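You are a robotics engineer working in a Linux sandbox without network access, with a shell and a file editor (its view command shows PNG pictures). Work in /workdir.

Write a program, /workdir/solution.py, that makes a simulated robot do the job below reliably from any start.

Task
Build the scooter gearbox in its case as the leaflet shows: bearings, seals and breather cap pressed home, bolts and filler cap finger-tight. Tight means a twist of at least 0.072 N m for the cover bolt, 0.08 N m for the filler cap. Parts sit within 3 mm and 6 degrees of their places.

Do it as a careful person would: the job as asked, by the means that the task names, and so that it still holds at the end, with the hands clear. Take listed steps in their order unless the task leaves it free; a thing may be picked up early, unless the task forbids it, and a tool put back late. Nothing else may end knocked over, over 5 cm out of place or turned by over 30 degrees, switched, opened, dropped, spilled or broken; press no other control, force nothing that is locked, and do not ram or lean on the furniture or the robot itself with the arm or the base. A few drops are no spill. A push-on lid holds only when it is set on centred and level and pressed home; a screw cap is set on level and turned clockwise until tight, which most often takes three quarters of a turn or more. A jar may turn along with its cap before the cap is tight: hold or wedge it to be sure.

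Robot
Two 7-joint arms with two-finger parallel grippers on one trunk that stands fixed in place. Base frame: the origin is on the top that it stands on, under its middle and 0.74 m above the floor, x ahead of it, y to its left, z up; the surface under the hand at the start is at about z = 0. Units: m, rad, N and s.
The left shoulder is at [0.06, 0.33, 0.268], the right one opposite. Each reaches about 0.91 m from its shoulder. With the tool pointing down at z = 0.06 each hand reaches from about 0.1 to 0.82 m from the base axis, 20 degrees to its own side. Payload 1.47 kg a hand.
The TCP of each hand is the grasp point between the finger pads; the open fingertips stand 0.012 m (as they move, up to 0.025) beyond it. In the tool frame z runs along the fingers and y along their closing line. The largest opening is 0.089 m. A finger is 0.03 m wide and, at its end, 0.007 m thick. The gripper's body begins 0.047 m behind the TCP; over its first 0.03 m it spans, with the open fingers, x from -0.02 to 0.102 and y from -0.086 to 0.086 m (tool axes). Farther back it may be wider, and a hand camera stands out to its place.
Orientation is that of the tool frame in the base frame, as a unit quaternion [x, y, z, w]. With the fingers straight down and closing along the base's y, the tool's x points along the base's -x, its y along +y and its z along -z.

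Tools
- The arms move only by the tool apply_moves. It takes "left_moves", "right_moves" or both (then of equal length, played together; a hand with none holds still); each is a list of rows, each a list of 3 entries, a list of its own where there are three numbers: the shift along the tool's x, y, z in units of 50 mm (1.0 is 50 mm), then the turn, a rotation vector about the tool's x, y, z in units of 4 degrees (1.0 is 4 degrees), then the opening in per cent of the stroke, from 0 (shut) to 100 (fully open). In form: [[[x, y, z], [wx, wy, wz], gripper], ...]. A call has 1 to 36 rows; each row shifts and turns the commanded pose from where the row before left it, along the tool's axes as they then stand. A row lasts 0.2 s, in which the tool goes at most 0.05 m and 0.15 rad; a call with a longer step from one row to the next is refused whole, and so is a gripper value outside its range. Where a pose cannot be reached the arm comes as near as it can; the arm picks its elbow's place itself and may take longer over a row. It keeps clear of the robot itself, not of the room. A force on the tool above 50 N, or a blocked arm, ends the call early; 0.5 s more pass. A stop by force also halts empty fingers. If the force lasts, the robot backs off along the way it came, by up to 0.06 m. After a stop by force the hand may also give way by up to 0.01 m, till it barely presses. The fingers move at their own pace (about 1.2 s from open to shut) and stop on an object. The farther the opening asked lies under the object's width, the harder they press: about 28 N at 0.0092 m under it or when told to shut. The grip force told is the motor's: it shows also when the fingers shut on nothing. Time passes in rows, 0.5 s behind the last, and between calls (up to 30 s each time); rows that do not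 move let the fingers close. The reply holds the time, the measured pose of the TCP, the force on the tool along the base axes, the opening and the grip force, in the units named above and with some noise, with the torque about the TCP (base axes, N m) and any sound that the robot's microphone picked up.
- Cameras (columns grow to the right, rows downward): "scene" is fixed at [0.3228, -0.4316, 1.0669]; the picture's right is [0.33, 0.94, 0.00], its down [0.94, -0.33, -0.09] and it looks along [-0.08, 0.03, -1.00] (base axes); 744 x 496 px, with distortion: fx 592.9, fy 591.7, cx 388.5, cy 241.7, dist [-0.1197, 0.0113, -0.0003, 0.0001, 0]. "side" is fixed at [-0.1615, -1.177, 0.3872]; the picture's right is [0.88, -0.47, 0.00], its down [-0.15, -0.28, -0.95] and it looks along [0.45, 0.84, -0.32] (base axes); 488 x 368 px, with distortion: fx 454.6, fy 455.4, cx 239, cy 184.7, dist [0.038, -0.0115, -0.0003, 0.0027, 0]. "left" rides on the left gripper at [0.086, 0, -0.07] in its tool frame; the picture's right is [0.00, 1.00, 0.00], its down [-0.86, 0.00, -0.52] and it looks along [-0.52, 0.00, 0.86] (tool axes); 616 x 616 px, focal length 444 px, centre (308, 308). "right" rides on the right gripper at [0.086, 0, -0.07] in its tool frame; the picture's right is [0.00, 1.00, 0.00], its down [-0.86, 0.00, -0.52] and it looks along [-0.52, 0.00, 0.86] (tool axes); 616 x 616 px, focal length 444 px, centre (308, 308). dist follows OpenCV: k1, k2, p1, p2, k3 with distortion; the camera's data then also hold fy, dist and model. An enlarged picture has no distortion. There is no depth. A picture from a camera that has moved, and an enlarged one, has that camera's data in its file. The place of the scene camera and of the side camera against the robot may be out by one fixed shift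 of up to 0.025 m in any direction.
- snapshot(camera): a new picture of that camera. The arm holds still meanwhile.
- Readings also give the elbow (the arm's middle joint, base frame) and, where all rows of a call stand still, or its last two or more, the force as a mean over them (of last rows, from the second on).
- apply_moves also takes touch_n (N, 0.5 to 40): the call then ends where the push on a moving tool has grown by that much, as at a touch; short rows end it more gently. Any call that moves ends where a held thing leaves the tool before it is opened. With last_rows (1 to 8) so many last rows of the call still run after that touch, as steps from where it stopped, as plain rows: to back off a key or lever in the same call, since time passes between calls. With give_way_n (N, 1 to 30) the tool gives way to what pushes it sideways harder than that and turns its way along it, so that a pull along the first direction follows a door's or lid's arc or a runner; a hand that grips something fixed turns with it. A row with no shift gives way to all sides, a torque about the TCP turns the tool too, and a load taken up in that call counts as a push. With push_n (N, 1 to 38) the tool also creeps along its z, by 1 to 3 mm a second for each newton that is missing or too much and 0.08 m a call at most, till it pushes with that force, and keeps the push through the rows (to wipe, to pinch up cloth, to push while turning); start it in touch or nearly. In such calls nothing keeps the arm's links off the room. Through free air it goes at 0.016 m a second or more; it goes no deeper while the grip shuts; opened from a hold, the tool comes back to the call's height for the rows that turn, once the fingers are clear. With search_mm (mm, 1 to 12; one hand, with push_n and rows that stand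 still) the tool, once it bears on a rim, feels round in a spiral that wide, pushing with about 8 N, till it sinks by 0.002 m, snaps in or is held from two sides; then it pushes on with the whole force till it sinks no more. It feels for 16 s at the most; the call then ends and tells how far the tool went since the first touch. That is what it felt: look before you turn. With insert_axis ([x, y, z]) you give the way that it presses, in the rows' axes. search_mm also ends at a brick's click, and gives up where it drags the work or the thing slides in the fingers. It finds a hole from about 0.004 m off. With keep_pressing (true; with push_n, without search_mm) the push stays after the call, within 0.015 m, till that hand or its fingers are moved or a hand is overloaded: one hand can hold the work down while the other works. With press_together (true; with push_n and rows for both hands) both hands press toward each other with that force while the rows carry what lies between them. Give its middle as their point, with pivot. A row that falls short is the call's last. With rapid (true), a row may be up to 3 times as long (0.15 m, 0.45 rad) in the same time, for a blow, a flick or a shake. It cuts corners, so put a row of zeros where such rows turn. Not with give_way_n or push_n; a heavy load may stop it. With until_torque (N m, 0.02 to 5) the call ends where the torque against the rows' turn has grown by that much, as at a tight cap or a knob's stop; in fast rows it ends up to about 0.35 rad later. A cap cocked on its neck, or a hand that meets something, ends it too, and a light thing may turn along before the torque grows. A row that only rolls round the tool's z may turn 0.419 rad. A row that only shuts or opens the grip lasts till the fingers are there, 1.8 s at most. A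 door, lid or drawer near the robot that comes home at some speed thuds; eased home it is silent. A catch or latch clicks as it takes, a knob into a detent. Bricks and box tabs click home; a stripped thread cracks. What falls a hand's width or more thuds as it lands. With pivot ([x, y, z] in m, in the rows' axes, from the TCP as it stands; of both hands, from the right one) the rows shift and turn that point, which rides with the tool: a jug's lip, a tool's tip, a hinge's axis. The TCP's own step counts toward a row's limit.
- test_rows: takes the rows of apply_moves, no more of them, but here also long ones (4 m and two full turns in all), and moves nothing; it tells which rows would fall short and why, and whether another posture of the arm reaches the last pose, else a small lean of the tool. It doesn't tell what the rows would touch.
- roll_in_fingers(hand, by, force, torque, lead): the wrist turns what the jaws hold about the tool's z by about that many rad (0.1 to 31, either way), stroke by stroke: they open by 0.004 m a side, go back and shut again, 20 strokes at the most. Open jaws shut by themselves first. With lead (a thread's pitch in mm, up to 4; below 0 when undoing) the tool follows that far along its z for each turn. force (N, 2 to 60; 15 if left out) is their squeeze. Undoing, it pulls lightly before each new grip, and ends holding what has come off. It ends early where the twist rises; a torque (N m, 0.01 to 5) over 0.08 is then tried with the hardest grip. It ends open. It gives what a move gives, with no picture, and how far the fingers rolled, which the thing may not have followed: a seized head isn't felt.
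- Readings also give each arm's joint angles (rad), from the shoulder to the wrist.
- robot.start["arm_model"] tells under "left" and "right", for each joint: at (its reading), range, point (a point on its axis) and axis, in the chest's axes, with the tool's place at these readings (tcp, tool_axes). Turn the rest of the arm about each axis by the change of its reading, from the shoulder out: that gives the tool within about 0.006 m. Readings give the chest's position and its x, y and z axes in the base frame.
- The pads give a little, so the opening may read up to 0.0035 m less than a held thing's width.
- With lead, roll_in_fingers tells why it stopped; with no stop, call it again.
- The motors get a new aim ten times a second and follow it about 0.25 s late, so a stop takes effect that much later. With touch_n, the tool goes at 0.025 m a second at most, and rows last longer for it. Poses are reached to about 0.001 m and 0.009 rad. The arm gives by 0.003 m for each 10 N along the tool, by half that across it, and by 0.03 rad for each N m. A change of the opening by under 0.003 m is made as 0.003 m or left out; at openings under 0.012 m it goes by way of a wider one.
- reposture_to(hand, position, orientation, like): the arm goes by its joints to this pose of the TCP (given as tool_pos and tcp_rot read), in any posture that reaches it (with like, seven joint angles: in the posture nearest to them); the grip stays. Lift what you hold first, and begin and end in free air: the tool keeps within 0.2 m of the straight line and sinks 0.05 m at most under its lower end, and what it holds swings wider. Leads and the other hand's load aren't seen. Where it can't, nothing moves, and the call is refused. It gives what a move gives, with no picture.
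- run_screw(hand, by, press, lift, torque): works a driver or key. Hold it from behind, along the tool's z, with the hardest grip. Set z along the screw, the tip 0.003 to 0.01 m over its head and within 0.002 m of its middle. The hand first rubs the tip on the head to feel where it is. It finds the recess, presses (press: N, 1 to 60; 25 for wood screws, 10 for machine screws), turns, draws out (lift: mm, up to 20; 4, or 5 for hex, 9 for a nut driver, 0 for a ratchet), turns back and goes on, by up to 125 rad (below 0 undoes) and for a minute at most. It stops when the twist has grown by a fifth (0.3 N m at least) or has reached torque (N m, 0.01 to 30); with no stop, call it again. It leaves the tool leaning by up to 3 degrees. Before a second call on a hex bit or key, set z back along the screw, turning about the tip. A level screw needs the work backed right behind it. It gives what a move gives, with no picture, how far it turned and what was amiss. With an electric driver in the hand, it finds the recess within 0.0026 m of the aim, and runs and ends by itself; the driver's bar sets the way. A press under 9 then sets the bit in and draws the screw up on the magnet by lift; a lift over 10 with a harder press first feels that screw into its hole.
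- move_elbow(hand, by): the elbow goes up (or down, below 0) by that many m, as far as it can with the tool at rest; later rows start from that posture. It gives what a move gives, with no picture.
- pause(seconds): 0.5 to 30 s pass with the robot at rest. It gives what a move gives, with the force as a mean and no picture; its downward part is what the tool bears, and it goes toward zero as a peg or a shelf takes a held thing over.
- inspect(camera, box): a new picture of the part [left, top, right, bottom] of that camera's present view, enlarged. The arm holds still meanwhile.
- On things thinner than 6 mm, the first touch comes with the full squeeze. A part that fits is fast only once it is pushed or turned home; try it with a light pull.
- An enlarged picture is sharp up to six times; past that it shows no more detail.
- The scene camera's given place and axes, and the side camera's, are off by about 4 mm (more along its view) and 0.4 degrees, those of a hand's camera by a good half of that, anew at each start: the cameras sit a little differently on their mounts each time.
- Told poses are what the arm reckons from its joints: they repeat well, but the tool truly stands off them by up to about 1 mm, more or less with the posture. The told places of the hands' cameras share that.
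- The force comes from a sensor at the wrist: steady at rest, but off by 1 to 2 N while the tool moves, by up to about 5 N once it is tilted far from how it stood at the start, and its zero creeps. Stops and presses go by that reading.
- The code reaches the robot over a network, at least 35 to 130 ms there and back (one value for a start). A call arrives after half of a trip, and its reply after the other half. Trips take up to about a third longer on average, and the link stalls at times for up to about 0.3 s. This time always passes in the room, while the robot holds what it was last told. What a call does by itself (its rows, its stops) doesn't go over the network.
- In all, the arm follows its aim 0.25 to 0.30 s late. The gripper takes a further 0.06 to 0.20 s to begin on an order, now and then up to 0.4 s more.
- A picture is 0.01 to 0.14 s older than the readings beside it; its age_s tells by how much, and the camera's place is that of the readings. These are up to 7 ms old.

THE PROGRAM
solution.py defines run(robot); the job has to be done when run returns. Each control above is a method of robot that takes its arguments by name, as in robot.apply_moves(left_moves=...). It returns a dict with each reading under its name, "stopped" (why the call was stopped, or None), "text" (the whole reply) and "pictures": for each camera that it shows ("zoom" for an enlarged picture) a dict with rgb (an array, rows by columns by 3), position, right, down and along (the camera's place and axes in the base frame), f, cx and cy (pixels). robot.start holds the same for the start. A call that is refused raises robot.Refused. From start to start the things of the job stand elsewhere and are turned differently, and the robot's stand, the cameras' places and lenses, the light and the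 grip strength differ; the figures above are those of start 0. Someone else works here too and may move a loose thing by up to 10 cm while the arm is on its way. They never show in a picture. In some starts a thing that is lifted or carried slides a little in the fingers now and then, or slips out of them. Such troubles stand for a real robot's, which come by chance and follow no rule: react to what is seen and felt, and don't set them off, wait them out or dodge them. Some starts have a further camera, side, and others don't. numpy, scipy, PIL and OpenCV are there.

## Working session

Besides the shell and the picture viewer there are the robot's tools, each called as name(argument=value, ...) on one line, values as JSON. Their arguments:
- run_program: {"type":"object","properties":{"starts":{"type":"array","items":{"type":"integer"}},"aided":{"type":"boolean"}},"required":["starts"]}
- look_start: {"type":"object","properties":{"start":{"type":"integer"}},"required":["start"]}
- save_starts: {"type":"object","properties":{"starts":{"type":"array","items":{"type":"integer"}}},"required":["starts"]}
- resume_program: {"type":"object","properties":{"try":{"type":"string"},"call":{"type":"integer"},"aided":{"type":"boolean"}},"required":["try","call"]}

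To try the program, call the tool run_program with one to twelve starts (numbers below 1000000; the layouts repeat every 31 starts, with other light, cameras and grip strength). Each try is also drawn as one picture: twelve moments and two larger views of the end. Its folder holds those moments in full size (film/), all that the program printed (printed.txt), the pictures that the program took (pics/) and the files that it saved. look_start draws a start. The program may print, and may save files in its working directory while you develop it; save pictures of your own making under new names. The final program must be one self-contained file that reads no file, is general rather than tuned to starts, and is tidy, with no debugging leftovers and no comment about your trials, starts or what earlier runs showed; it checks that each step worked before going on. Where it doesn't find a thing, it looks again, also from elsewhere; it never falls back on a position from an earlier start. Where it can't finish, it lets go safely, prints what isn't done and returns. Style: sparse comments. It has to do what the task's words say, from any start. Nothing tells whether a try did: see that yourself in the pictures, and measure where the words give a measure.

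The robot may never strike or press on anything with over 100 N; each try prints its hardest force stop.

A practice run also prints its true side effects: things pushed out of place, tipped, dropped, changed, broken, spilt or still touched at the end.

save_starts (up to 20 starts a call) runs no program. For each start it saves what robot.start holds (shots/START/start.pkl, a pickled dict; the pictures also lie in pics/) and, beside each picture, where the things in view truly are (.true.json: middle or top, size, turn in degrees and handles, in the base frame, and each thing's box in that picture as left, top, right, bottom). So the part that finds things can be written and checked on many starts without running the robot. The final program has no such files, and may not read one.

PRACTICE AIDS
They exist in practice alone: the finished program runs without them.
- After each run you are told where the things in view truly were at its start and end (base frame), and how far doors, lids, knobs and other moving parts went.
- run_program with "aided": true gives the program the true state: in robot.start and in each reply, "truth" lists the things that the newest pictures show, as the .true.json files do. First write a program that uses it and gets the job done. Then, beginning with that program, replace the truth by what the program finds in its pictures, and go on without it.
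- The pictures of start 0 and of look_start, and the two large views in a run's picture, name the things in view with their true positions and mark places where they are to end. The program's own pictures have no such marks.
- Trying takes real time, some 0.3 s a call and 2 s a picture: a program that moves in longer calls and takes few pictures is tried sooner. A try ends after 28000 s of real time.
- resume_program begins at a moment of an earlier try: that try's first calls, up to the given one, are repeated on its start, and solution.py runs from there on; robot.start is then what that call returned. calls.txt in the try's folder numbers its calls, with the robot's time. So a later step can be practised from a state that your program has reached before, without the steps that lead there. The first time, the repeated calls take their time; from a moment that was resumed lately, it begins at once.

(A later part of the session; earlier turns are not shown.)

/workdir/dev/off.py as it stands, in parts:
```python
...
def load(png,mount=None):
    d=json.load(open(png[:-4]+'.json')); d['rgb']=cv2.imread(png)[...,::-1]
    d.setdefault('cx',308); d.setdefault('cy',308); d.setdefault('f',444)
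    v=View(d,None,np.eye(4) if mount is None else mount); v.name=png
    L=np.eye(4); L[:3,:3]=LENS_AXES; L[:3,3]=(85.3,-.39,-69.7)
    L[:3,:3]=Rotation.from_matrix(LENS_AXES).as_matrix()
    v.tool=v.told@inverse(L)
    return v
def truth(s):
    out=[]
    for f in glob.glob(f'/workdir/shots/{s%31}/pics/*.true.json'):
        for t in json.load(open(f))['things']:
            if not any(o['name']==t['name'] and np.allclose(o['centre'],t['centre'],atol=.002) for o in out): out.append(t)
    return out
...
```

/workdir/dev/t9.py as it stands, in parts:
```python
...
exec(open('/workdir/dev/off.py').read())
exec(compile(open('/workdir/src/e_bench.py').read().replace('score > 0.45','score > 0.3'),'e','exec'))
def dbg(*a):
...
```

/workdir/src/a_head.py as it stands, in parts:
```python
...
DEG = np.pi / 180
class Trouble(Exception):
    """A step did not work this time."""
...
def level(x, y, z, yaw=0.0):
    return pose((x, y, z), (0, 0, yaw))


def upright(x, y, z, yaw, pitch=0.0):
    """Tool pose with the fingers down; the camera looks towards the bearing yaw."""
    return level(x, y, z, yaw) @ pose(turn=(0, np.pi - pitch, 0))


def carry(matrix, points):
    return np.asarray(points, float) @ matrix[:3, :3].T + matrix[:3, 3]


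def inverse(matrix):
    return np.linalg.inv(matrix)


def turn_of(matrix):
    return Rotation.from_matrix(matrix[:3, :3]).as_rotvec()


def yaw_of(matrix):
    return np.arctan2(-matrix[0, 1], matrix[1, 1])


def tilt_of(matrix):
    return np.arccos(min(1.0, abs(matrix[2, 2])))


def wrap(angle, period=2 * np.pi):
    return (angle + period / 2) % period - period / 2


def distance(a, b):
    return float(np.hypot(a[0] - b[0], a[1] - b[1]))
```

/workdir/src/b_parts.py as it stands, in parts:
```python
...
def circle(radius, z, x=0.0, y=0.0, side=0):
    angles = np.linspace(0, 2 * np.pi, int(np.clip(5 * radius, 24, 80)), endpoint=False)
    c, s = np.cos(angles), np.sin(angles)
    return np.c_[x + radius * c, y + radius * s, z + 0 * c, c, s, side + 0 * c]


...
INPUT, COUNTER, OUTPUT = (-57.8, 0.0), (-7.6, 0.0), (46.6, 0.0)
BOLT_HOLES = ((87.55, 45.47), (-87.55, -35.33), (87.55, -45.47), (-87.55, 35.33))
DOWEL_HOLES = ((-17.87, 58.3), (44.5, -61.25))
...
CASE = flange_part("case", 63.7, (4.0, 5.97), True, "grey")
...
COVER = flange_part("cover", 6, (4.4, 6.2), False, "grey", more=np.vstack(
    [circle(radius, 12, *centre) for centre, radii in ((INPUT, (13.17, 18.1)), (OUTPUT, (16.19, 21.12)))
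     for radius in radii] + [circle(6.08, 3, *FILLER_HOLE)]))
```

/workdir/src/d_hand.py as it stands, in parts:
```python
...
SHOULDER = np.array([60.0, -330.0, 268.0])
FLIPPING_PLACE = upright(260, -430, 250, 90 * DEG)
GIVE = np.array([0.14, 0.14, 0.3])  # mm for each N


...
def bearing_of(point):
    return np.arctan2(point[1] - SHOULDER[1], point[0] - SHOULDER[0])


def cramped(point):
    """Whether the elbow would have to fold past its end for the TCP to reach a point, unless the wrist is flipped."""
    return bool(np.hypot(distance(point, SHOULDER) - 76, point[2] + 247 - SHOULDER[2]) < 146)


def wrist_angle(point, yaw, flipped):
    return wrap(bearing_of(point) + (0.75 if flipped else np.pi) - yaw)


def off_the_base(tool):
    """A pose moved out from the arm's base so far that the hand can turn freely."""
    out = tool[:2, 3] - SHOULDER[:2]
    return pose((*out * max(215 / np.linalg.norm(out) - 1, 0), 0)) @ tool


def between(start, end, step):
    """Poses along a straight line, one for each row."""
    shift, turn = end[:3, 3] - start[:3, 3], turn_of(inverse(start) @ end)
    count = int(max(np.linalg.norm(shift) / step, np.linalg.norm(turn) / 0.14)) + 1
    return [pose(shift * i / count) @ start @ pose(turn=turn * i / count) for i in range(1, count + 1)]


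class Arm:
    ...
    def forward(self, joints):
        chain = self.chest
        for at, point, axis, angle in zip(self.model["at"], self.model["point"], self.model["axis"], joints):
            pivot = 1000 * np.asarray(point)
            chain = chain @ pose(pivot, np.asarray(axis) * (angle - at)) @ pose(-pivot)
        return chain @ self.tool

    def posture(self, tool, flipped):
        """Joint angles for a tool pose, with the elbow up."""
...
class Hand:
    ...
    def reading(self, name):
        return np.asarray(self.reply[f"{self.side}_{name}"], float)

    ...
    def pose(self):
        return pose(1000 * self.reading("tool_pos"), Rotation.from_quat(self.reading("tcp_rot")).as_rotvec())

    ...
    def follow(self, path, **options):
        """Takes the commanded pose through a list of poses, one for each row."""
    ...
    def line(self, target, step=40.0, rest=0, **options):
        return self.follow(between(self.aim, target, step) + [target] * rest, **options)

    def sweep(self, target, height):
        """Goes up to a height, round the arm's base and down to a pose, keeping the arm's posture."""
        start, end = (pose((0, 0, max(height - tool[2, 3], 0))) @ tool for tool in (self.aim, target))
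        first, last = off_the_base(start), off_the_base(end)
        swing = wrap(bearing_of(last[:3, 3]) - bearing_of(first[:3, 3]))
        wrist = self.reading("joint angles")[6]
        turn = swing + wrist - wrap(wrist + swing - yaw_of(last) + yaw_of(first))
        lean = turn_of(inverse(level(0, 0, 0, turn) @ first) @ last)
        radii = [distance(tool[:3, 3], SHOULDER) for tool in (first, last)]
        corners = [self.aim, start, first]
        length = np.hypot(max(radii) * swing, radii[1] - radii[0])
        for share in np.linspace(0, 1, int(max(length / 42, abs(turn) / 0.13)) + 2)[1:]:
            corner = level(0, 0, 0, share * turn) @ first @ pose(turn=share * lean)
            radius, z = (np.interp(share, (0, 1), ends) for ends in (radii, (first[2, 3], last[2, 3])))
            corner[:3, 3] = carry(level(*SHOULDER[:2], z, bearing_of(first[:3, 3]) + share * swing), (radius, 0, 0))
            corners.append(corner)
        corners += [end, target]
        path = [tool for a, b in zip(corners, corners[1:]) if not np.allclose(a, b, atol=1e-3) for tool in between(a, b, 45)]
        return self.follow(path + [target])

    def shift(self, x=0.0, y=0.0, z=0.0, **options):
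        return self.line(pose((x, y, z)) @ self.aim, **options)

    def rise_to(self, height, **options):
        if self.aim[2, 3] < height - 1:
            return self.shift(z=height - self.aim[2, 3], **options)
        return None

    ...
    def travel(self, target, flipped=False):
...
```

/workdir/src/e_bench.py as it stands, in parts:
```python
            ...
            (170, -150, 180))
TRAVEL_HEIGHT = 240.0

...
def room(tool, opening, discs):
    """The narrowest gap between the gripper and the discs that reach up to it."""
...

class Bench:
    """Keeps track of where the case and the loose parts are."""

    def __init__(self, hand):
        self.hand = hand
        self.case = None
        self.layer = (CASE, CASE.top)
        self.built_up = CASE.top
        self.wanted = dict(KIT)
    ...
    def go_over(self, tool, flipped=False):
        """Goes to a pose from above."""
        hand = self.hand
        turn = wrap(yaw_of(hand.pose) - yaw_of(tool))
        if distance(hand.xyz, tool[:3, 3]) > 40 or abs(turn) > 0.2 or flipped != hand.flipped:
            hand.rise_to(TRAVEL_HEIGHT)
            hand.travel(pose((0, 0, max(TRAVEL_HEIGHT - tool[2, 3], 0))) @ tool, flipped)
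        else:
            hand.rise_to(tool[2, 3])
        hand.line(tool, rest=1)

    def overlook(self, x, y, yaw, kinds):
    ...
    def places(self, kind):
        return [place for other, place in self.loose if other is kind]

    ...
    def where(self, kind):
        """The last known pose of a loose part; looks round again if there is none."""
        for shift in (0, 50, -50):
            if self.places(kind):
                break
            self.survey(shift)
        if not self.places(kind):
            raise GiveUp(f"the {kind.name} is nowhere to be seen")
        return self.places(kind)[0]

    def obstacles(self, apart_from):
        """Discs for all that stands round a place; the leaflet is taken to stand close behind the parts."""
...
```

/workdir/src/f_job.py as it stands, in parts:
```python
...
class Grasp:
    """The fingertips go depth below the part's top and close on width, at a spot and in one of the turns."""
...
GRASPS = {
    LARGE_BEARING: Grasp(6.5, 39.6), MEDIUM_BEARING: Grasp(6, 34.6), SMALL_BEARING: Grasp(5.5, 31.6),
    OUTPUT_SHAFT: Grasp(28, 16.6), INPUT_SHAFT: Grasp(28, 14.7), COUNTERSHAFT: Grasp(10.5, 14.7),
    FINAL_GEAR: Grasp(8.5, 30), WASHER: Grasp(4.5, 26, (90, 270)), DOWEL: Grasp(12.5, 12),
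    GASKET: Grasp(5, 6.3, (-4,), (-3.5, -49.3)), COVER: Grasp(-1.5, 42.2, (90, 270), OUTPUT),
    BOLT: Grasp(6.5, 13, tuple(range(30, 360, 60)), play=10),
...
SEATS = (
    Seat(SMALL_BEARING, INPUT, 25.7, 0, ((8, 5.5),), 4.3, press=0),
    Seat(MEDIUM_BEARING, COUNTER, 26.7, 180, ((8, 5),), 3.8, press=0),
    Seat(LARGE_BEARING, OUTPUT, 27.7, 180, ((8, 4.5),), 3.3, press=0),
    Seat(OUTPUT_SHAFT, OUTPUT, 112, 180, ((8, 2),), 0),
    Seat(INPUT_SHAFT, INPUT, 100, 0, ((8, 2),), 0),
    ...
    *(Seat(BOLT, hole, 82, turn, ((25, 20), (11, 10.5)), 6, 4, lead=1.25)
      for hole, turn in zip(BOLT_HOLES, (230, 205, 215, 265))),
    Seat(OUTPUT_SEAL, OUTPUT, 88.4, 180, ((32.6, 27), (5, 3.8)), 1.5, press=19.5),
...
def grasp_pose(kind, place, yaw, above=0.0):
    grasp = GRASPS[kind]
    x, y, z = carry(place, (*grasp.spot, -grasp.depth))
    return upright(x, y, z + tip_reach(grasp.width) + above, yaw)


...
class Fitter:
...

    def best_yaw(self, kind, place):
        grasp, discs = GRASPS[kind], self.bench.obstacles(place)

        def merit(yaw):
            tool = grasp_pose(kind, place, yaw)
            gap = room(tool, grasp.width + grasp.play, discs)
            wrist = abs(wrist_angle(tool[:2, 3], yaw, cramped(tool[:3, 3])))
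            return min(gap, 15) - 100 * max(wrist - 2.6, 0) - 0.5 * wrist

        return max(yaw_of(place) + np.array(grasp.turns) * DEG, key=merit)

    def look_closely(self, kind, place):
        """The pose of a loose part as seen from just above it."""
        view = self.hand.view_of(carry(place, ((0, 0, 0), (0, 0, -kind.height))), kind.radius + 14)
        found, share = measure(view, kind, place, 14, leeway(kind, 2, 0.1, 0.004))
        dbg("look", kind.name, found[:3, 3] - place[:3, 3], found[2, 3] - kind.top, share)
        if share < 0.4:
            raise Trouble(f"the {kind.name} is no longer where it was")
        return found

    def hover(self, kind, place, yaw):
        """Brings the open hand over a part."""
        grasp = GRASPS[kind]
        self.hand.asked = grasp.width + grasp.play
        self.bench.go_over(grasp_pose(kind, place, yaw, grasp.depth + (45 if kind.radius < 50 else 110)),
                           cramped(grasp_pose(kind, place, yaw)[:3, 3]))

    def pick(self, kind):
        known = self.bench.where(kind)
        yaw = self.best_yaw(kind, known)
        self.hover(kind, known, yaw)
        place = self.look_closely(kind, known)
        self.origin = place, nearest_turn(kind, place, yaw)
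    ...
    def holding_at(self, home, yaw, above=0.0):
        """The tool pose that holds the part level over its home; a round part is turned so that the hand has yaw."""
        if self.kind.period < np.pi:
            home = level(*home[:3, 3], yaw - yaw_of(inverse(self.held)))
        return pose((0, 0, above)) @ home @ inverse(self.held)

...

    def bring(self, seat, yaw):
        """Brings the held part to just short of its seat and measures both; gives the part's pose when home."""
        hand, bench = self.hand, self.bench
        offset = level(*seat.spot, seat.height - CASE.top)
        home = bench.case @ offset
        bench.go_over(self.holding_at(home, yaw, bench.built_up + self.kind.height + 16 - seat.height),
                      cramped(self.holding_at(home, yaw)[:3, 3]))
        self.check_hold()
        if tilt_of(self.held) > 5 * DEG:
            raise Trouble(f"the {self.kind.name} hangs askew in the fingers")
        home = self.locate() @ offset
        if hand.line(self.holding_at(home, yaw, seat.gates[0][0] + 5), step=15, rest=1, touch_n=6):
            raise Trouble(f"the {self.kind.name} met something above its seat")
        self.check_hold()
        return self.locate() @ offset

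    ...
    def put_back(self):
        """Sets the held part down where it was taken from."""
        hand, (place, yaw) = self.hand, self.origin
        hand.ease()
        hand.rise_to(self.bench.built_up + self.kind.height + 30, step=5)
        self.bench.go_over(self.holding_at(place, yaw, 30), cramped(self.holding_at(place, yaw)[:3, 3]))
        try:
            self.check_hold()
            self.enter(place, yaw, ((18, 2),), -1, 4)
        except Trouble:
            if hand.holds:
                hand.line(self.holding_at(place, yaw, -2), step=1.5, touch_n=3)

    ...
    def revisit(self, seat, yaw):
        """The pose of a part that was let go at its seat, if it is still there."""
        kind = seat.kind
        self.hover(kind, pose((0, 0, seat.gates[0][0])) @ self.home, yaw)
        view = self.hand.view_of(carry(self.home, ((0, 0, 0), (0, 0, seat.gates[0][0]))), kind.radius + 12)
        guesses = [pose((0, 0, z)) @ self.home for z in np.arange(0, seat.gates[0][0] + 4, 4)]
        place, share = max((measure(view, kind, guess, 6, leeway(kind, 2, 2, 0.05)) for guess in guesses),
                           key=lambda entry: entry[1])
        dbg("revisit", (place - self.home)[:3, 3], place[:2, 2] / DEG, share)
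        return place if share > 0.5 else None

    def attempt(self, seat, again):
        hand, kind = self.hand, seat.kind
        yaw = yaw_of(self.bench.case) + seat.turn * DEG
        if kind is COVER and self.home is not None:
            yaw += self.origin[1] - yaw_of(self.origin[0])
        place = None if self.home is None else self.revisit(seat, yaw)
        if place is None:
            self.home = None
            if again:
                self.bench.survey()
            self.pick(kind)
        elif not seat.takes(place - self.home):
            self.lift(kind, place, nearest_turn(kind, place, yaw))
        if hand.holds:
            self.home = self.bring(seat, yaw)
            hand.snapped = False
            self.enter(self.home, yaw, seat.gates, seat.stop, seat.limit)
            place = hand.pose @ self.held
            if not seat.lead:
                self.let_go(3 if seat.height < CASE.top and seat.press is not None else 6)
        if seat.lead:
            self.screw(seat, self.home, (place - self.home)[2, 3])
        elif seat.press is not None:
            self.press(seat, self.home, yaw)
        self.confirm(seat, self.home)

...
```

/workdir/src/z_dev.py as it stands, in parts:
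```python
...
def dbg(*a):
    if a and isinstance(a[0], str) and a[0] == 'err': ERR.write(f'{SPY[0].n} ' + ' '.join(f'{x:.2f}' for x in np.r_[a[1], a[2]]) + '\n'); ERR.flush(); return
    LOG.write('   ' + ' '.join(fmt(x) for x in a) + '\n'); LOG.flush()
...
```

View /workdir/start0/pics/000_scene.png

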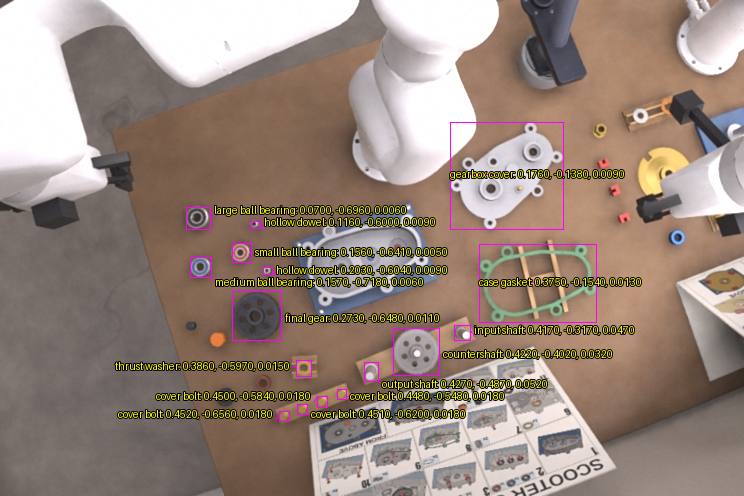

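```bash
cd /workdir && ls runs/032_start413 | head -20; for r in 404 409 412 413 415 433; do echo == $r; grep -n -B6 "TROUBLE" runs/032_start$r/log.txt | head -24 | cut -c1-260; done
```

```text
calls.txt
err.txt
film
film.png
fit_0060.jpg
fit_0064.jpg
fit_0071.jpg
fit_0072.jpg
fit_0074.jpg
fit_0075.jpg
fit_0091.jpg
fit_0099.jpg
fit_0103.jpg
fit_0149.jpg
fit_0153.jpg
fit_0170.jpg
fit_0171.jpg
fit_0173.jpg
fit_0174.jpg
fit_0193.jpg
== 404
383-285 apply_ r3 d=[ 0.   0.  45.5] w=[0. 0. 0.] g=0.0 -> t=378 p=[ 289.5 -422.3  194.8] yaw=89.9 tilt=[0.1 0.1] F=[ 0.1  0.8 -3. ] T=[-0.13  0.02 -0.01] o=14.4/28
384-286 inspec box=[198, 248, 414, 464]
385-   hold [-0.02 -0.06 14.52] [ 0.08  0.01 -0.04] -0.03 [ 0.23 -0.06] 0.71
386-287 snapsh
387-   locate [-0.39 -0.1  -0.49] -0.09 0.66
388-288 apply_ r8 d=[-0.1  0.4 90.5] w=[-0.   0.3  0. ] g=0.0 touch_n=6 -> t=381 p=[ 289.6 -422.6  139.8] yaw=89.9 tilt=[ 0.2 -0. ] F=[-0.1  0.8  0.6] T=[-0.12 -0.02  0.  ] o=0.0/22 STOP stopped in row 5 (right hand): the held thing left the tool; the commande
389:   TROUBLE the part slipped out of the fingers
== 409
76-67 repost -> t=126 p=[ 449.2 -567.3  380. ] yaw=85.7 tilt=[ 49.3 -17.7] F=[ 1.5 -0.1  0.4] T=[-0.01  0.17 -0.06] o=31.6/28
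77-68 repost -> t=127 p=[ 474.5 -543.2  432.3] yaw=96.2 tilt=[54.5 -9.7] F=[1.6 0.2 0.8] T=[-0.04  0.21 -0.07] o=31.6/28
78-69 repost -> t=128 p=[ 483.3 -497.2  458.1] yaw=111.0 tilt=[55.9  0.9] F=[1.5 0.  0.7] T=[-0.07  0.19  0.01] o=31.2/28
79-70 repost -> t=130 p=[ 477.5 -445.2  450.8] yaw=114.5 tilt=[53.3 10.9] F=[1.7 0.6 0.5] T=[-0.11  0.21  0.  ] o=31.2/28
80-71 repost -> t=131 p=[ 454.3 -405.   411.9] yaw=112.3 tilt=[46.7 16.4] F=[1.3 0.1 0.7] T=[-0.11  0.24  0.04] o=31.2/28
81-72 repost -> t=132 p=[ 411.2 -388.6  352.5] yaw=107.5 tilt=[35.5 15.9] F=[1.1 0.1 0.8] T=[-0.08  0.22  0.03] o=0.0/22 STOP stopped (right hand): the held thing left the tool; the commanded pose is now the measured one || heard: thud
82:   TROUBLE the part slipped out of the fingers
--
116-105 repost -> t=200 p=[ 383.3 -376.1  240.1] yaw=169.9 tilt=[ 0. -0.] F=[0.2 0.8 0.3] T=[-0.1   0.04  0.01] o=44.0/0
117-106 apply_ r6 d=[  0.    0.  160.5] w=[0. 0. 0.] g=43.6 -> t=202 p=[ 382.9 -376.9   79.2] yaw=170.0 tilt=[-0.  -0.1] F=[0.3 0.4 0.2] T=[-0.05  0.05  0.01] o=44.0/0
118-107 inspec box=[219, 220, 391, 392]
119-   look small bearing [ 0.58 -0.39 -0.01] -0.01 0.90
120-108 apply_ r3 d=[ 0.6  0.3 33. ] w=[0. 0. 0.] g=43.6 touch_n=5 -> t=204 p=[ 383.7 -376.4   46.2] yaw=170.0 tilt=[-0.  -0.1] F=[0.2 0.5 0.3] T=[-0.07  0.04  0.01] o=44.0/0
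121-109 apply_ r7 d=[ 0.   0.  17.5] w=[0. 0. 0.] g=43.6 touch_n=5 -> t=205 p=[ 384.3 -376.2   41. ] yaw=170.0 tilt=[ 0.3 -0. ] F=[0.1 0.4 0.5] T=[-0.05  0.03  0.01] o=44.0/0 STOP stopped in row 5 (right hand): touch
122:   TROUBLE the fingers met something beside the small bearing
--
156-142 repost -> t=274 p=[ 382.1 -376.3  239.6] yaw=170.0 tilt=[-0.2  0.2] F=[0.4 0.5 0. ] T=[-0.05  0.09  0.  ] o=44.0/0
157-143 apply_ r6 d=[  0.    0.  160.5] w=[0. 0. 0.] g=43.6 -> t=275 p=[ 382.  -375.4   79.4] yaw=170.0 tilt=[-0.1  0. ] F=[0.4 0.5 0. ] T=[-0.06  0.08  0.01] o=44.0/0
158-144 inspec box=[222, 218, 394, 390]
159-   look small bearing [ 0.54 -0.97 -0.05] -0.05 0.89
160-145 apply_ r3 d=[ 0.7  0.9 33.1] w=[0. 0. 0.] g=43.6 touch_n=5 -> t=278 p=[ 383.1 -376.4   46.8] yaw=170.0 tilt=[-0.1  0. ] F=[0.3 0.3 0. ] T=[-0.04  0.06  0.  ] o=44.0/0
161-146 apply_ r7 d=[ 0.   0.  17.5] w=[0. 0. 0.] g=43.6 touch_n=5 -> t=279 p=[ 382.6 -376.8   41.2] yaw=170.0 tilt=[-0.1  0.1] F=[-0.1  0.3  0.7] T=[-0.01  0.01  0.01] o=44.0/0 STOP stopped in row 4 (right hand): touch
162:   TROUBLE the fingers met something beside the small bearing
--
== 412
== 413
132-108 repost -> t=184 p=[ 480.8 -515.4  451.1] yaw=107.7 tilt=[55.8 -2.8] F=[-3.1 -1.1  0.5] T=[ 0.1  -0.09  0.26] o=34.8/28
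133-108 reposture_to REFUSED it found no way there; nothing moved
134-109 repost -> t=186 p=[ 473.  -543.1  428.2] yaw=97.7 tilt=[54.5 -9.7] F=[-3.3 -0.5 -0.1] T=[ 0.1  -0.1   0.26] o=34.8/28
135-110 repost -> t=187 p=[ 457.5 -563.   396.4] yaw=88.6 tilt=[ 51.3 -15.6] F=[-2.9 -0.8  0.7] T=[ 0.13 -0.09  0.31] o=34.8/28
136-111 repost -> t=188 p=[ 436.  -568.6  358.2] yaw=83.1 tilt=[ 46.5 -19.3] F=[-2.7 -0.9  0.5] T=[ 0.14 -0.18  0.31] o=33.6/0
137-112 repost -> t=189 p=[ 436.  -568.4  358. ] yaw=83.2 tilt=[ 46.4 -19.3] F=[-2.4 -0.4  0.5] T=[ 0.1  -0.19  0.24] o=0.0/18 STOP stopped (right hand): the held thing left the tool; the commanded pose is now the measured one || heard: thud
138:   TROUBLE the part slipped out of the fingers
--
402-   fed 0.25 [-0.4  0.2  3.4]
403-315 apply_ r2 d=[0. 0. 0.] w=[0. 0. 0.] g=20.9 -> t=473 p=[ 240.1 -371.9   95.6] yaw=-90.0 tilt=[-0.2 -0.5] F=[-0.1  0.5  0. ] T=[-0.07 -0.02  0.02] o=20.8/0
404-316 apply_ r8 d=[ -0.4   0.1 -38. ] w=[0. 0. 0.] g=20.9 -> t=475 p=[ 240.6 -372.3  133.7] yaw=-90.2 tilt=[-0.2 -0.5] F=[ 0.1  0.2 -0.3] T=[-0.02  0.01  0.01] o=20.8/0
405-317 apply_ r3 d=[ -0.4   0.1 -36. ] w=[0. 0. 0.] g=20.9 -> t=476 p=[ 239.9 -372.2  169.2] yaw=-90.0 tilt=[-0.2 -0.5] F=[-0.4  0.2 -0.5] T=[-0.01 -0.05  0.01] o=20.8/0
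406-318 inspec box=[244, 216, 372, 344]
407-   sight input shaft [0.33 1.44 2.32] [ 0.09 -0.2 ] 0.79
408:   TROUBLE the input shaft does not sit in its place
--
432-335 apply_ r6 d=[  0.   0. -25.] w=[0. 0. 0.] g=0.0 -> t=504 p=[ 431.5 -404.3   97.3] yaw=30.1 tilt=[-0.   0.1] F=[ 0.2 -0.1 -3.6] T=[0.02 0.02 0.02] o=14.4/28
433-336 apply_ r4 d=[   0.     0.  -142.7] w=[0. 0. 0.] g=0.0 -> t=505 p=[ 431.  -404.4  240.2] yaw=30.1 tilt=[-0.1  0.1] F=[-0.3 -0.1 -3.5] T=[ 0.02 -0.05  0.01] o=14.4/28
434-337 repost -> t=508 p=[ 259.8 -430.4  249.6] yaw=89.8 tilt=[-0.3 -0.2] F=[ 0.1  0.2 -3.9] T=[-0.01  0.01  0.02] o=14.4/28
435-337 reposture_to REFUSED it found no way there; nothing moved
436-338 repost -> t=509 p=[ 442.7 -396.1  390.6] yaw=111.0 tilt=[43.1 16.7] F=[-1.8 -0.4 -4.2] T=[ 0.04 -0.15  0.04] o=14.4/28
437-339 repost -> t=511 p=[ 466.7 -423.8  435.7] yaw=109.9 tilt=[48.3 14. ] F=[-2.5 -0.9 -0.5] T=[ 0.12 -0.3   0.1 ] o=0.0/23 STOP stopped (right hand): the held thing left the tool; the commanded pose is now the measured one || heard: thud
438:   TROUBLE the part slipped out of the fingers
--
== 415
179-   ##### 1 medium bearing
180-140 apply_ r4 d=[   0.4   -0.9 -144.3] w=[0. 0. 0.] g=46.6 -> t=188 p=[ 289.9 -372.3  239.8] yaw=-90.3 tilt=[0.  0.2] F=[ 0.3  0.  -0.2] T=[ 0.02  0.04 -0.01] o=46.7/0
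181-141 repost -> t=192 p=[  79.2 -566.3  239.8] yaw=89.9 tilt=[-0.1 -0.1] F=[ 0.  -0.1 -0.1] T=[ 0.04 -0.01  0.02] o=46.7/0
182-142 apply_ r5 d=[  0.    0.  159.7] w=[0. 0. 0.] g=46.6 -> t=193 p=[  79.5 -565.7   80.3] yaw=90.2 tilt=[-0.2 -0. ] F=[ 0.1 -0.2  0.1] T=[0.05 0.01 0.  ] o=46.7/0
183-143 inspec box=[217, 214, 398, 395]
184-   look medium bearing [0.29 0.14 0.01] 0.01 0.03
185:   TROUBLE the medium bearing is no longer where it was
--
1262-973 apply_ r2 d=[0. 0. 0.] w=[0. 0. 0.] g=0.0 -> t=1868 p=[ 402.9 -751.3   28.7] yaw=129.9 tilt=[0.  0.1] F=[ 0.4 -0.3 -0.7] T=[0.06 0.04 0.03] o=32.0/28
1263-   grip 32.00 [-0.04 -0.06  0.26] [ 0.4 -0.3 -0.7]
1264-974 inspec box=[222, 316, 392, 486]
1265-   ref [ 0.03 -0.03 19.75] [ 0.21 -0.01 19.75] [ 0.27 -0.01 19.68] [-0.1  -0.09] 0.97 0.98
1266-975 apply_ r6 d=[  0.   0. -25.] w=[0. 0. 0.] g=0.0 -> t=1870 p=[ 403.1 -751.3   53.4] yaw=129.9 tilt=[0.  0.1] F=[ 0.3 -0.4 -1. ] T=[0.07 0.03 0.02] o=32.0/28
1267-976 apply_ r5 d=[   0.     0.  -186.6] w=[0. 0. 0.] g=0.0 -> t=1872 p=[ 402.2 -751.3  239.3] yaw=129.9 tilt=[0.  0.1] F=[ 0.3 -0.2 -1.1] T=[0.04 0.03 0.01] o=0.0/16 STOP stopped in row 5 (right hand): the held thing left the tool; the commanded pose is no
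1268:   TROUBLE the part slipped out of the fingers
--
1302-1009 repost -> t=1912 p=[ 422.7 -742.1  239.4] yaw=130.1 tilt=[ 0.1 -0. ] F=[ 0.4 -0.4 -1.2] T=[0.07 0.05 0.01] o=43.9/0
1303-1010 apply_ r6 d=[  0.    0.  161.5] w=[0. 0. 0.] g=44.0 -> t=1914 p=[ 423.1 -741.2   78.1] yaw=130.1 tilt=[0.  0.1] F=[ 0.2  0.1 -1.1] T=[-0.02  0.01  0.02] o=43.9/0
1304-1011 inspec box=[223, 220, 394, 391]
1305-   look output seal [ 0.87 -0.04 -0.05] -0.05 0.93
1306-1012 apply_ r3 d=[ 0.6 -0.6 33. ] w=[0. 0. 0.] g=44.0 touch_n=5 -> t=1916 p=[ 424.4 -740.8   45.4] yaw=130.1 tilt=[ 0.1 -0. ] F=[ 0.2 -0.2 -1.1] T=[0.03 0.01 0.03] o=43.9/0
1307-1013 apply_ r7 d=[ 0.  0. 17.] w=[0. 0. 0.] g=44.0 touch_n=5 -> t=1917 p=[ 424.5 -741.9   39.4] yaw=130.1 tilt=[ 0.1 -0. ] F=[ 0.3 -0.2 -0.4] T=[ 0.04 -0.01  0.01] o=43.9/0 STOP stopped in row 5 (right hand): touch
1308:   TROUBLE the fingers met something beside the output seal
--
== 433
70-64 inspec box=[222, 318, 391, 487]
71-   ref [-0.05 -0.35 19.21] [-0.21  0.1  19.21] [-0.14  0.1  19.13] [-0.08  0.24] 0.95 0.94
72-65 apply_ r6 d=[  0.   0. -25.] w=[0. 0. 0.] g=0.0 -> t=120 p=[ 110.  -508.    54.2] yaw=-19.8 tilt=[0.1 0.1] F=[-0.2  0.2 -0.5] T=[-0.04 -0.02 -0.02] o=31.3/28
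73-66 apply_ r5 d=[   0.     0.  -186.2] w=[0. 0. 0.] g=0.0 -> t=121 p=[ 109.2 -507.7  240.6] yaw=-19.8 tilt=[ 0.1 -0. ] F=[-0.3  0.  -0.5] T=[-0.03 -0.02 -0.01] o=31.3/27
74-67 apply_ r1 d=[-17.7 -24.7   0. ] w=[0. 0. 0.] g=0.0 -> t=122 p=[ 118.4 -537.2  240. ] yaw=-19.9 tilt=[0.  0.1] F=[-0.4  0.3 -0.3] T=[-0.04 -0.04 -0.01] o=31.3/28
75-68 repost -> t=124 p=[ 192.8 -499.4  240. ] yaw=-45.8 tilt=[ 0.1 -0.2] F=[-0.5 -0.1  0.1] T=[-0.04 -0.05 -0.02] o=0.0/20 STOP stopped (right hand): the held thing left the tool; the commanded pose is now the measured one
76:   TROUBLE the part slipped out of the fingers
```

```bash
cd /workdir && cat > dev/t14.py <<'EOF'
exec(open('/workdir/dev/off.py').read())
for n in ('e_bench','f_job'): exec(compile(open(f'/workdir/src/{n}.py').read(),n,'exec'))
st=pickle.load(open('/workdir/shots/0/start.pkl','rb'))
arm=Arm(st,'right')
for z in (30,80,140,190,240):
    row=[]
    for r in (350,400,450,500,530,560,580,600):
        T=upright(60+r*np.cos(-.7),-330+r*np.sin(-.7),z,1.5)
        q=arm.posture(T,True); E=inverse(T)@arm.forward(q)
        row.append(f'{r}:{np.linalg.norm(E[:3,3]):.0f}/{np.linalg.norm(turn_of(E))/DEG:.0f} q6={q[5]:.2f}')
    print(z,' | '.join(row))
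import collections
D=collections.defaultdict(list)
for s in range(31):
    for t in truth(s):
        c=1000*np.array(t['centre'])
        if c[1]<0: D[t['name']].append((distance(c,SHOULDER),c[0],c[1]))
for k,v in D.items():
    v=np.array(v); print(k,len(v),'r',np.percentile(v[:,0],[0,25,50,75,100]).round(),'x',v[:,1].min().round(),v[:,1].max().round(),'y',v[:,2].min().round(),v[:,2].max().round())
for cx in (240,290):
    case=level(cx,-430,CASE.top,-90*DEG)
    for i,s in enumerate(SEATS):
        home=case@level(*s.spot,s.height-CASE.top); yaw=-90*DEG+s.turn*DEG
        T=grasp_pose(s.kind,home,yaw)
        print(cx,i,s.kind.name,T[:3,3].round(),'r',round(distance(T[:3,3],SHOULDER)),'cramped' if cramped(T[:3,3]) else '', 'wf %.2f wu %.2f'%(wrist_angle(T[:2,3],yaw,True),wrist_angle(T[:2,3],yaw,False)))
EOF
python dev/t14.py
```

```text
30 350:0/0 q6=-0.61 | 400:0/0 q6=-0.70 | 450:0/0 q6=-0.81 | 500:0/0 q6=-0.93 | 530:0/0 q6=-1.04 | 560:0/0 q6=-1.19 | 580:3/1 q6=-1.36 | 600:10/4 q6=-1.36
80 350:0/0 q6=-0.89 | 400:0/0 q6=-0.81 | 450:0/0 q6=-0.91 | 500:0/0 q6=-1.03 | 530:0/0 q6=-1.13 | 560:0/0 q6=-1.28 | 580:4/1 q6=-1.42 | 600:12/4 q6=-1.40
140 350:0/0 q6=-0.89 | 400:0/0 q6=-0.95 | 450:0/0 q6=-1.04 | 500:0/0 q6=-1.16 | 530:0/0 q6=-1.26 | 560:0/0 q6=-1.47 | 580:7/2 q6=-1.51 | 600:15/5 q6=-1.53
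190 350:0/0 q6=-1.17 | 400:0/0 q6=-1.27 | 450:0/0 q6=-1.16 | 500:0/0 q6=-1.28 | 530:0/0 q6=-1.40 | 560:4/1 q6=-1.60 | 580:12/4 q6=-1.56 | 600:20/7 q6=-1.51
240 350:0/0 q6=-1.31 | 400:0/0 q6=-1.40 | 450:0/0 q6=-1.29 | 500:0/0 q6=-1.42 | 530:0/0 q6=-1.59 | 560:11/4 q6=-1.61 | 580:19/6 q6=-1.61 | 600:27/9 q6=-1.55
input shaft 31 r [309. 346. 361. 379. 429.] x 368.0 488.0 y -361.0 -309.0
countershaft 31 r [332. 357. 374. 393. 423.] x 383.0 470.0 y -444.0 -393.0
output shaft 31 r [348. 388. 402. 424. 453.] x 365.0 483.0 y -529.0 -478.0
final gear 31 r [334. 354. 365. 380. 403.] x 232.0 320.0 y -650.0 -607.0
thrust washer 31 r [368. 394. 415. 435. 485.] x 324.0 468.0 y -604.0 -556.0
hollow dowel 62 r [276. 359. 421. 445. 524.] x 98.0 430.0 y -759.0 -600.0
case gasket 31 r [342. 363. 374. 405. 454.] x 339.0 470.0 y -191.0 -105.0
gearbox cover 31 r [179. 204. 221. 230. 252.] x 122.0 234.0 y -195.0 -134.0
small ball bearing 31 r [152. 186. 215. 243. 326.] x 23.0 227.0 y -641.0 -470.0
medium ball bearing 31 r [214. 269. 327. 359. 415.] x 26.0 216.0 y -718.0 -536.0
large ball bearing 31 r [290. 335. 398. 430. 457.] x 14.0 222.0 y -768.0 -617.0
cover bolt 124 r [423. 493. 521. 552. 612.] x 402.0 517.0 y -775.0 -548.0
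240 0 small bearing [ 240. -372.   45.] r 185 cramped wf 2.09 wu -1.80
240 1 medium bearing [ 240. -422.   45.] r 202 cramped wf -1.30 wu 1.10
240 2 large bearing [ 240. -477.   45.] r 232  wf -1.50 wu 0.89
240 3 output shaft [ 240. -477.  109.] r 232  wf -1.50 wu 0.89
240 4 input shaft [ 240. -372.   97.] r 185 cramped wf 2.09 wu -1.80
240 5 countershaft [ 240. -422.   85.] r 202 cramped wf -1.30 wu 1.10
240 6 final gear [ 240. -477.   81.] r 232  wf -1.50 wu 0.89
240 7 thrust washer [ 240. -422.   80.] r 202 cramped wf -1.30 wu 1.10
240 8 dowel [ 298. -412.   86.] r 252  wf -2.99 wu -0.59
240 9 dowel [ 179. -474.   86.] r 187 cramped wf -0.39 wu 2.00
240 10 gasket [ 191. -426.   85.] r 162 cramped wf 1.68 wu -2.21
240 11 cover [ 240. -477.   96.] r 232  wf 1.64 wu -2.25
240 12 bolt [ 285. -518.  100.] r 293  wf -2.39 wu 0.00
240 13 bolt [ 205. -342.  100.] r 145 cramped wf -1.34 wu 1.05
240 14 bolt [ 195. -518.  100.] r 231  wf -2.38 wu 0.01
240 15 bolt [ 275. -342.  100.] r 216  wf -2.36 wu 0.03
240 16 output seal [ 240. -477.  108.] r 232  wf -1.50 wu 0.89
240 17 input seal [ 240. -372.  108.] r 185 cramped wf -1.05 wu 1.34
240 18 breather cap [ 274. -436.  105.] r 239  wf -2.85 wu -0.46
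240 19 filler cap [ 206. -438.  105.] r 182 cramped wf -1.46 wu 0.93
290 0 small bearing [ 290. -372.   45.] r 234  wf 2.14 wu -1.75
290 1 medium bearing [ 290. -422.   45.] r 248  wf -1.20 wu 1.19
290 2 large bearing [ 290. -477.   45.] r 273  wf -1.39 wu 1.00
290 3 output shaft [ 290. -477.  109.] r 273  wf -1.39 wu 1.00
290 4 input shaft [ 290. -372.   97.] r 234  wf 2.14 wu -1.75
290 5 countershaft [ 290. -422.   85.] r 248  wf -1.20 wu 1.19
290 6 final gear [ 290. -477.   81.] r 273  wf -1.39 wu 1.00
290 7 thrust washer [ 290. -422.   80.] r 248  wf -1.20 wu 1.19
290 8 dowel [ 348. -412.   86.] r 300  wf -2.93 wu -0.54
290 9 dowel [ 229. -474.   86.] r 222  wf -0.22 wu 2.17
290 10 gasket [ 241. -426.   85.] r 205 cramped wf 1.83 wu -2.06
290 11 cover [ 290. -477.   96.] r 273  wf 1.75 wu -2.14
290 12 bolt [ 335. -518.  100.] r 333  wf -2.29 wu 0.10
290 13 bolt [ 255. -342.  100.] r 195 cramped wf -1.32 wu 1.07
290 14 bolt [ 245. -518.  100.] r 263  wf -2.23 wu 0.17
290 15 bolt [ 325. -342.  100.] r 266  wf -2.35 wu 0.04
290 16 output seal [ 290. -477.  108.] r 273  wf -1.39 wu 1.00
290 17 input seal [ 290. -372.  108.] r 234  wf -1.00 wu 1.39
290 18 breather cap [ 324. -436.  105.] r 285  wf -2.77 wu -0.38
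290 19 filler cap [ 256. -438.  105.] r 224  wf -1.33 wu 1.07
```

```bash
cd /workdir && rm -rf src_old && cp -r src src_old && python - <<'EOF'
import re
def sub(path, old, new):
    s=open(path).read(); assert s.count(old)==1,(path,old,s.count(old)); open(path,'w').write(s.replace(old,new))
H='src/d_hand.py'; B='src/e_bench.py'; J='src/f_job.py'
sub(H,'''def off_the_base(tool):
    """A pose moved out from the arm's base so far that the hand can turn freely."""
    out = tool[:2, 3] - SHOULDER[:2]
    return pose((*out * max(215 / np.linalg.norm(out) - 1, 0), 0)) @ tool
''','''def off_the_base(tool, least=215):
    """A pose moved out from the arm's base so far that the hand can turn freely."""
    out = tool[:2, 3] - SHOULDER[:2]
    return pose((*out * max(least / np.linalg.norm(out) - 1, 0), 0)) @ tool


def at_height(tool, height):
    return pose((0, 0, height - tool[2, 3])) @ tool
''')
s=open(H).read()
a=s.index('    def sweep('); b=s.index('    def shift(')
s=s[:a]+'''    def through(self, corners):
        legs = [leg for leg in zip([self.aim] + corners, corners) if not np.allclose(*leg, atol=1e-3)]
        return self.follow([tool for leg in legs for tool in between(*leg, 45)] + corners[-1:])

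    def arc(self, target, least):
        """Poses that lead round the arm's base to over a target, turning the way that the wrist allows."""
        first, last = off_the_base(self.aim, least), off_the_base(target, least)
        swing = wrap(bearing_of(last[:3, 3]) - bearing_of(first[:3, 3]))
        wrist = self.reading("joint angles")[6]
        turn = swing + wrist - wrap(wrist + swing - yaw_of(last) + yaw_of(first))
        lean = turn_of(inverse(level(0, 0, 0, turn) @ first) @ last)
        radii = [distance(tool[:3, 3], SHOULDER) for tool in (first, last)]
        length = np.hypot(max(radii) * swing, radii[1] - radii[0])
        corners = []
        for share in np.linspace(0, 1, int(max(length / 42, abs(turn) / 0.13)) + 2):
            corner = level(0, 0, 0, share * turn) @ first @ pose(turn=share * lean)
            spoke = level(*SHOULDER, bearing_of(first[:3, 3]) + share * swing)
            corner[:3, 3] = carry(spoke, (np.interp(share, (0, 1), radii), 0, 0))
            corners.append(corner)
        return [self.aim, *corners, target]

'''+s[b:]
open(H,'w').write(s)
sub(H,'''FLIPPING_PLACE = upright(260, -430, 250, 90 * DEG)
''','''FLIPPING_PLACE = upright(260, -430, 250, 90 * DEG)
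FLIPPED_REACH = 540.0
''')
sub(B,'TRAVEL_HEIGHT = 240.0','TRAVEL_HEIGHT = 210.0')
sub(B,'''            hand.travel(pose((0, 0, max(TRAVEL_HEIGHT - tool[2, 3], 0))) @ tool, flipped)
        else:
            hand.rise_to(tool[2, 3])
        hand.line(tool, rest=1)
''','''            hand.travel(at_height(tool, max(TRAVEL_HEIGHT, tool[2, 3])), flipped)
        else:
            hand.rise_to(tool[2, 3])
        hand.line(tool, rest=1)

    def carry_to(self, tool, flipped, kind, held):
        """Takes a held part to a pose, level and as low as is safe."""
        hand = self.hand
        if flipped != hand.flipped:
            return self.go_over(tool, flipped)
        way = hand.arc(tool, 215 if kind.radius < 50 else 260)
        discs = self.obstacles(max(way, key=lambda corner: corner[0, 3]))[:-1]
        for height in np.arange(max(tool[2, 3], hand.aim[2, 3]), 300, 8):
            way = [at_height(corner, height) for corner in way]
            if min(min(room(corner, hand.opening, discs), leeway_of(kind, corner @ held, discs)) for corner in way) > 14:
                break
        dbg("carry", height, height - tool[2, 3])
        if hand.through(way + [tool]):
            raise Trouble(f"the {kind.name} met something on its way")
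''')
sub(B,'''class Bench:''','''def leeway_of(kind, place, discs):
    """The narrowest gap between a part and the discs."""
    foot = min(carry(place, circle(kind.radius, z)[:, :3])[:, 2].min() for z in (0, -kind.height))
    aside = np.linalg.norm(discs[:, :2] - place[:2, 3], axis=1) - discs[:, 2] - kind.radius - kind.height * np.sin(tilt_of(place))
    return float(np.maximum(aside, foot - discs[:, 3]).min())


class Bench:''')
sub(B,'''        """The last known pose of a loose part; looks round again if there is none."""''','''        """The last known pose of the nearest loose part of a kind; looks round again if there is none."""''')
sub(B,'''        return self.places(kind)[0]
''','''        return min(self.places(kind), key=lambda place: distance(place[:3, 3], SHOULDER))
''')
sub('src/b_parts.py','BOLT_HOLES = ((87.55, 45.47), (-87.55, -35.33),','BOLT_HOLES = ((-87.55, -35.33), (87.55, 45.47),')
sub(J,'(230, 205, 215, 265)','(205, 230, 215, 265)')
sub(J,'Grasp(5, 6.3, (-4,),','Grasp(5, 6.3, (-4, 176),')
s=open(J).read()
a=s.index('    def best_yaw('); b=s.index('    def look_closely(')
s=s[:a]+'''    def at_seat(self, seat, turn):
        """The hand's pose at a seat; a part that fits only one way is held with that turn."""
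        home = self.bench.case @ level(*seat.spot, seat.height - CASE.top)
        return grasp_pose(seat.kind, home, yaw_of(home) + (turn if seat.kind.period > np.pi else seat.turn * DEG))

    def best_grip(self, seat, place):
        """The yaw and the wrist's posture with which to take a part, so that the wrist need not flip with it."""
        kind, grasp, discs = seat.kind, GRASPS[seat.kind], self.bench.obstacles(place)
        start, end = grasp_pose(kind, place, 0)[:3, 3], self.at_seat(seat, 0)[:3, 3]
        flipped = cramped(start) or cramped(end) and distance(start, SHOULDER) < FLIPPED_REACH

        def merit(turn):
            tool = grasp_pose(kind, place, yaw_of(place) + turn)
            wrists = [wrist_angle(tool, flipped), wrist_angle(self.at_seat(seat, turn), flipped or cramped(end))]
            return (min(room(tool, grasp.width + grasp.play, discs), 15) - abs(wrists[0] - wrists[1])
                    - 100 * np.maximum(np.abs(wrists) - 2.5, 0).sum())

        return yaw_of(place) + max(np.array(grasp.turns) * DEG, key=merit), flipped

'''+s[b:]
open(J,'w').write(s)
sub(H,'''def wrist_angle(point, yaw, flipped):
    return wrap(bearing_of(point) + (0.75 if flipped else np.pi) - yaw)''','''def wrist_angle(tool, flipped):
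    return wrap(bearing_of(tool[:3, 3]) + (0.75 if flipped else np.pi) - yaw_of(tool))''')
sub(J,'''    def hover(self, kind, place, yaw):
        """Brings the open hand over a part."""
        grasp = GRASPS[kind]
        self.hand.asked = grasp.width + grasp.play
        self.bench.go_over(grasp_pose(kind, place, yaw, grasp.depth + (45 if kind.radius < 50 else 110)),
                           cramped(grasp_pose(kind, place, yaw)[:3, 3]))

    def pick(self, kind):
        known = self.bench.where(kind)
        yaw = self.best_yaw(kind, known)
        self.hover(kind, known, yaw)
''','''    def hover(self, kind, place, yaw, flipped):
        """Brings the open hand over a part."""
        grasp = GRASPS[kind]
        self.hand.asked = grasp.width + grasp.play
        self.bench.go_over(grasp_pose(kind, place, yaw, grasp.depth + (45 if kind.radius < 50 else 110)), flipped)

    def pick(self, seat):
        kind = seat.kind
        known = self.bench.where(kind)
        yaw, flipped = self.best_grip(seat, known)
        self.hover(kind, known, yaw, flipped)
''')
sub(J,'''    def bring(self, seat, yaw):''','''    def take_to(self, place, yaw, above):
        tool = self.holding_at(place, yaw)
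        flipped = cramped(tool[:3, 3]) or self.hand.flipped and abs(wrist_angle(tool, True)) < 2.7
        self.bench.carry_to(pose((0, 0, above)) @ tool, flipped, self.kind, self.held)

    def bring(self, seat, yaw):''')
sub(J,'''        bench.go_over(self.holding_at(home, yaw, bench.built_up + self.kind.height + 16 - seat.height),
                      cramped(self.holding_at(home, yaw)[:3, 3]))
''','''        self.take_to(home, yaw, bench.built_up + self.kind.height + 16 - seat.height)
''')
sub(J,'''        hand.rise_to(self.bench.built_up + self.kind.height + 30, step=5)
        self.bench.go_over(self.holding_at(place, yaw, 30), cramped(self.holding_at(place, yaw)[:3, 3]))
''','''        hand.rise_to(self.bench.built_up + self.kind.height + 30, step=5)
        self.take_to(place, yaw, 30)
''')
sub(J,'''        self.hover(kind, pose((0, 0, seat.gates[0][0])) @ self.home, yaw)''','''        self.hover(kind, pose((0, 0, seat.gates[0][0])) @ self.home, yaw, cramped(self.at_seat(seat, 0)[:3, 3]))''')
sub(J,'''        yaw = yaw_of(self.bench.case) + seat.turn * DEG
        if kind is COVER and self.home is not None:
            yaw += self.origin[1] - yaw_of(self.origin[0])
''','''        yaw = yaw_of(self.at_seat(seat, 0 if self.home is None else self.origin[1] - yaw_of(self.origin[0])))
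''')
sub(J,"            self.pick(kind)\n","            self.pick(seat)\n")
EOF
python - <<'EOF'
exec(open('/workdir/dev/off.py').read())
import collections
D=collections.defaultdict(list)
for s in range(31):
    for t in truth(s):
        if t['name'] in('gearbox cover','case gasket'): D[t['name']].append(t['yaw'])
for k,v in D.items(): print(k,sorted(v))
print(truth(0)[0]); print([t['name'] for t in truth(0)])
EOF
```

```text
case gasket [-100.0, -99.0, -99.0, -97.0, -97.0, -96.0, -95.0, -95.0, -94.0, -94.0, -93.0, -93.0, -92.0, -92.0, -91.0, -91.0, -90.0, -90.0, -90.0, -90.0, -89.0, -89.0, -89.0, -89.0, -89.0, -89.0, -88.0, -87.0, -82.0, -79.0, -79.0]
gearbox cover [-125.0, -110.0, -108.0, -104.0, -103.0, -101.0, -101.0, -99.0, -99.0, -99.0, -99.0, -96.0, -93.0, -91.0, -90.0, -89.0, -87.0, -86.0, -81.0, -79.0, -79.0, -79.0, -77.0, -76.0, -74.0, -70.0, -68.0, -65.0, -65.0, -56.0, -54.0]
{'name': 'input shaft', 'centre': [0.417, -0.317, 0.047], 'size': [0.021, 0.021, 0.082], 'yaw': -87.0, 'tilt': 0, 'foot_top_z': [0.006, 0.088], 'box': [285, 165, 296, 197]}
['input shaft', 'countershaft', 'output shaft', 'final gear', 'thrust washer', 'hollow dowel', 'hollow dowel', 'case gasket', 'gearbox cover', 'small ball bearing', 'medium ball bearing', 'large ball bearing', 'cover bolt', 'cover bolt', 'cover bolt', 'cover bolt']
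```

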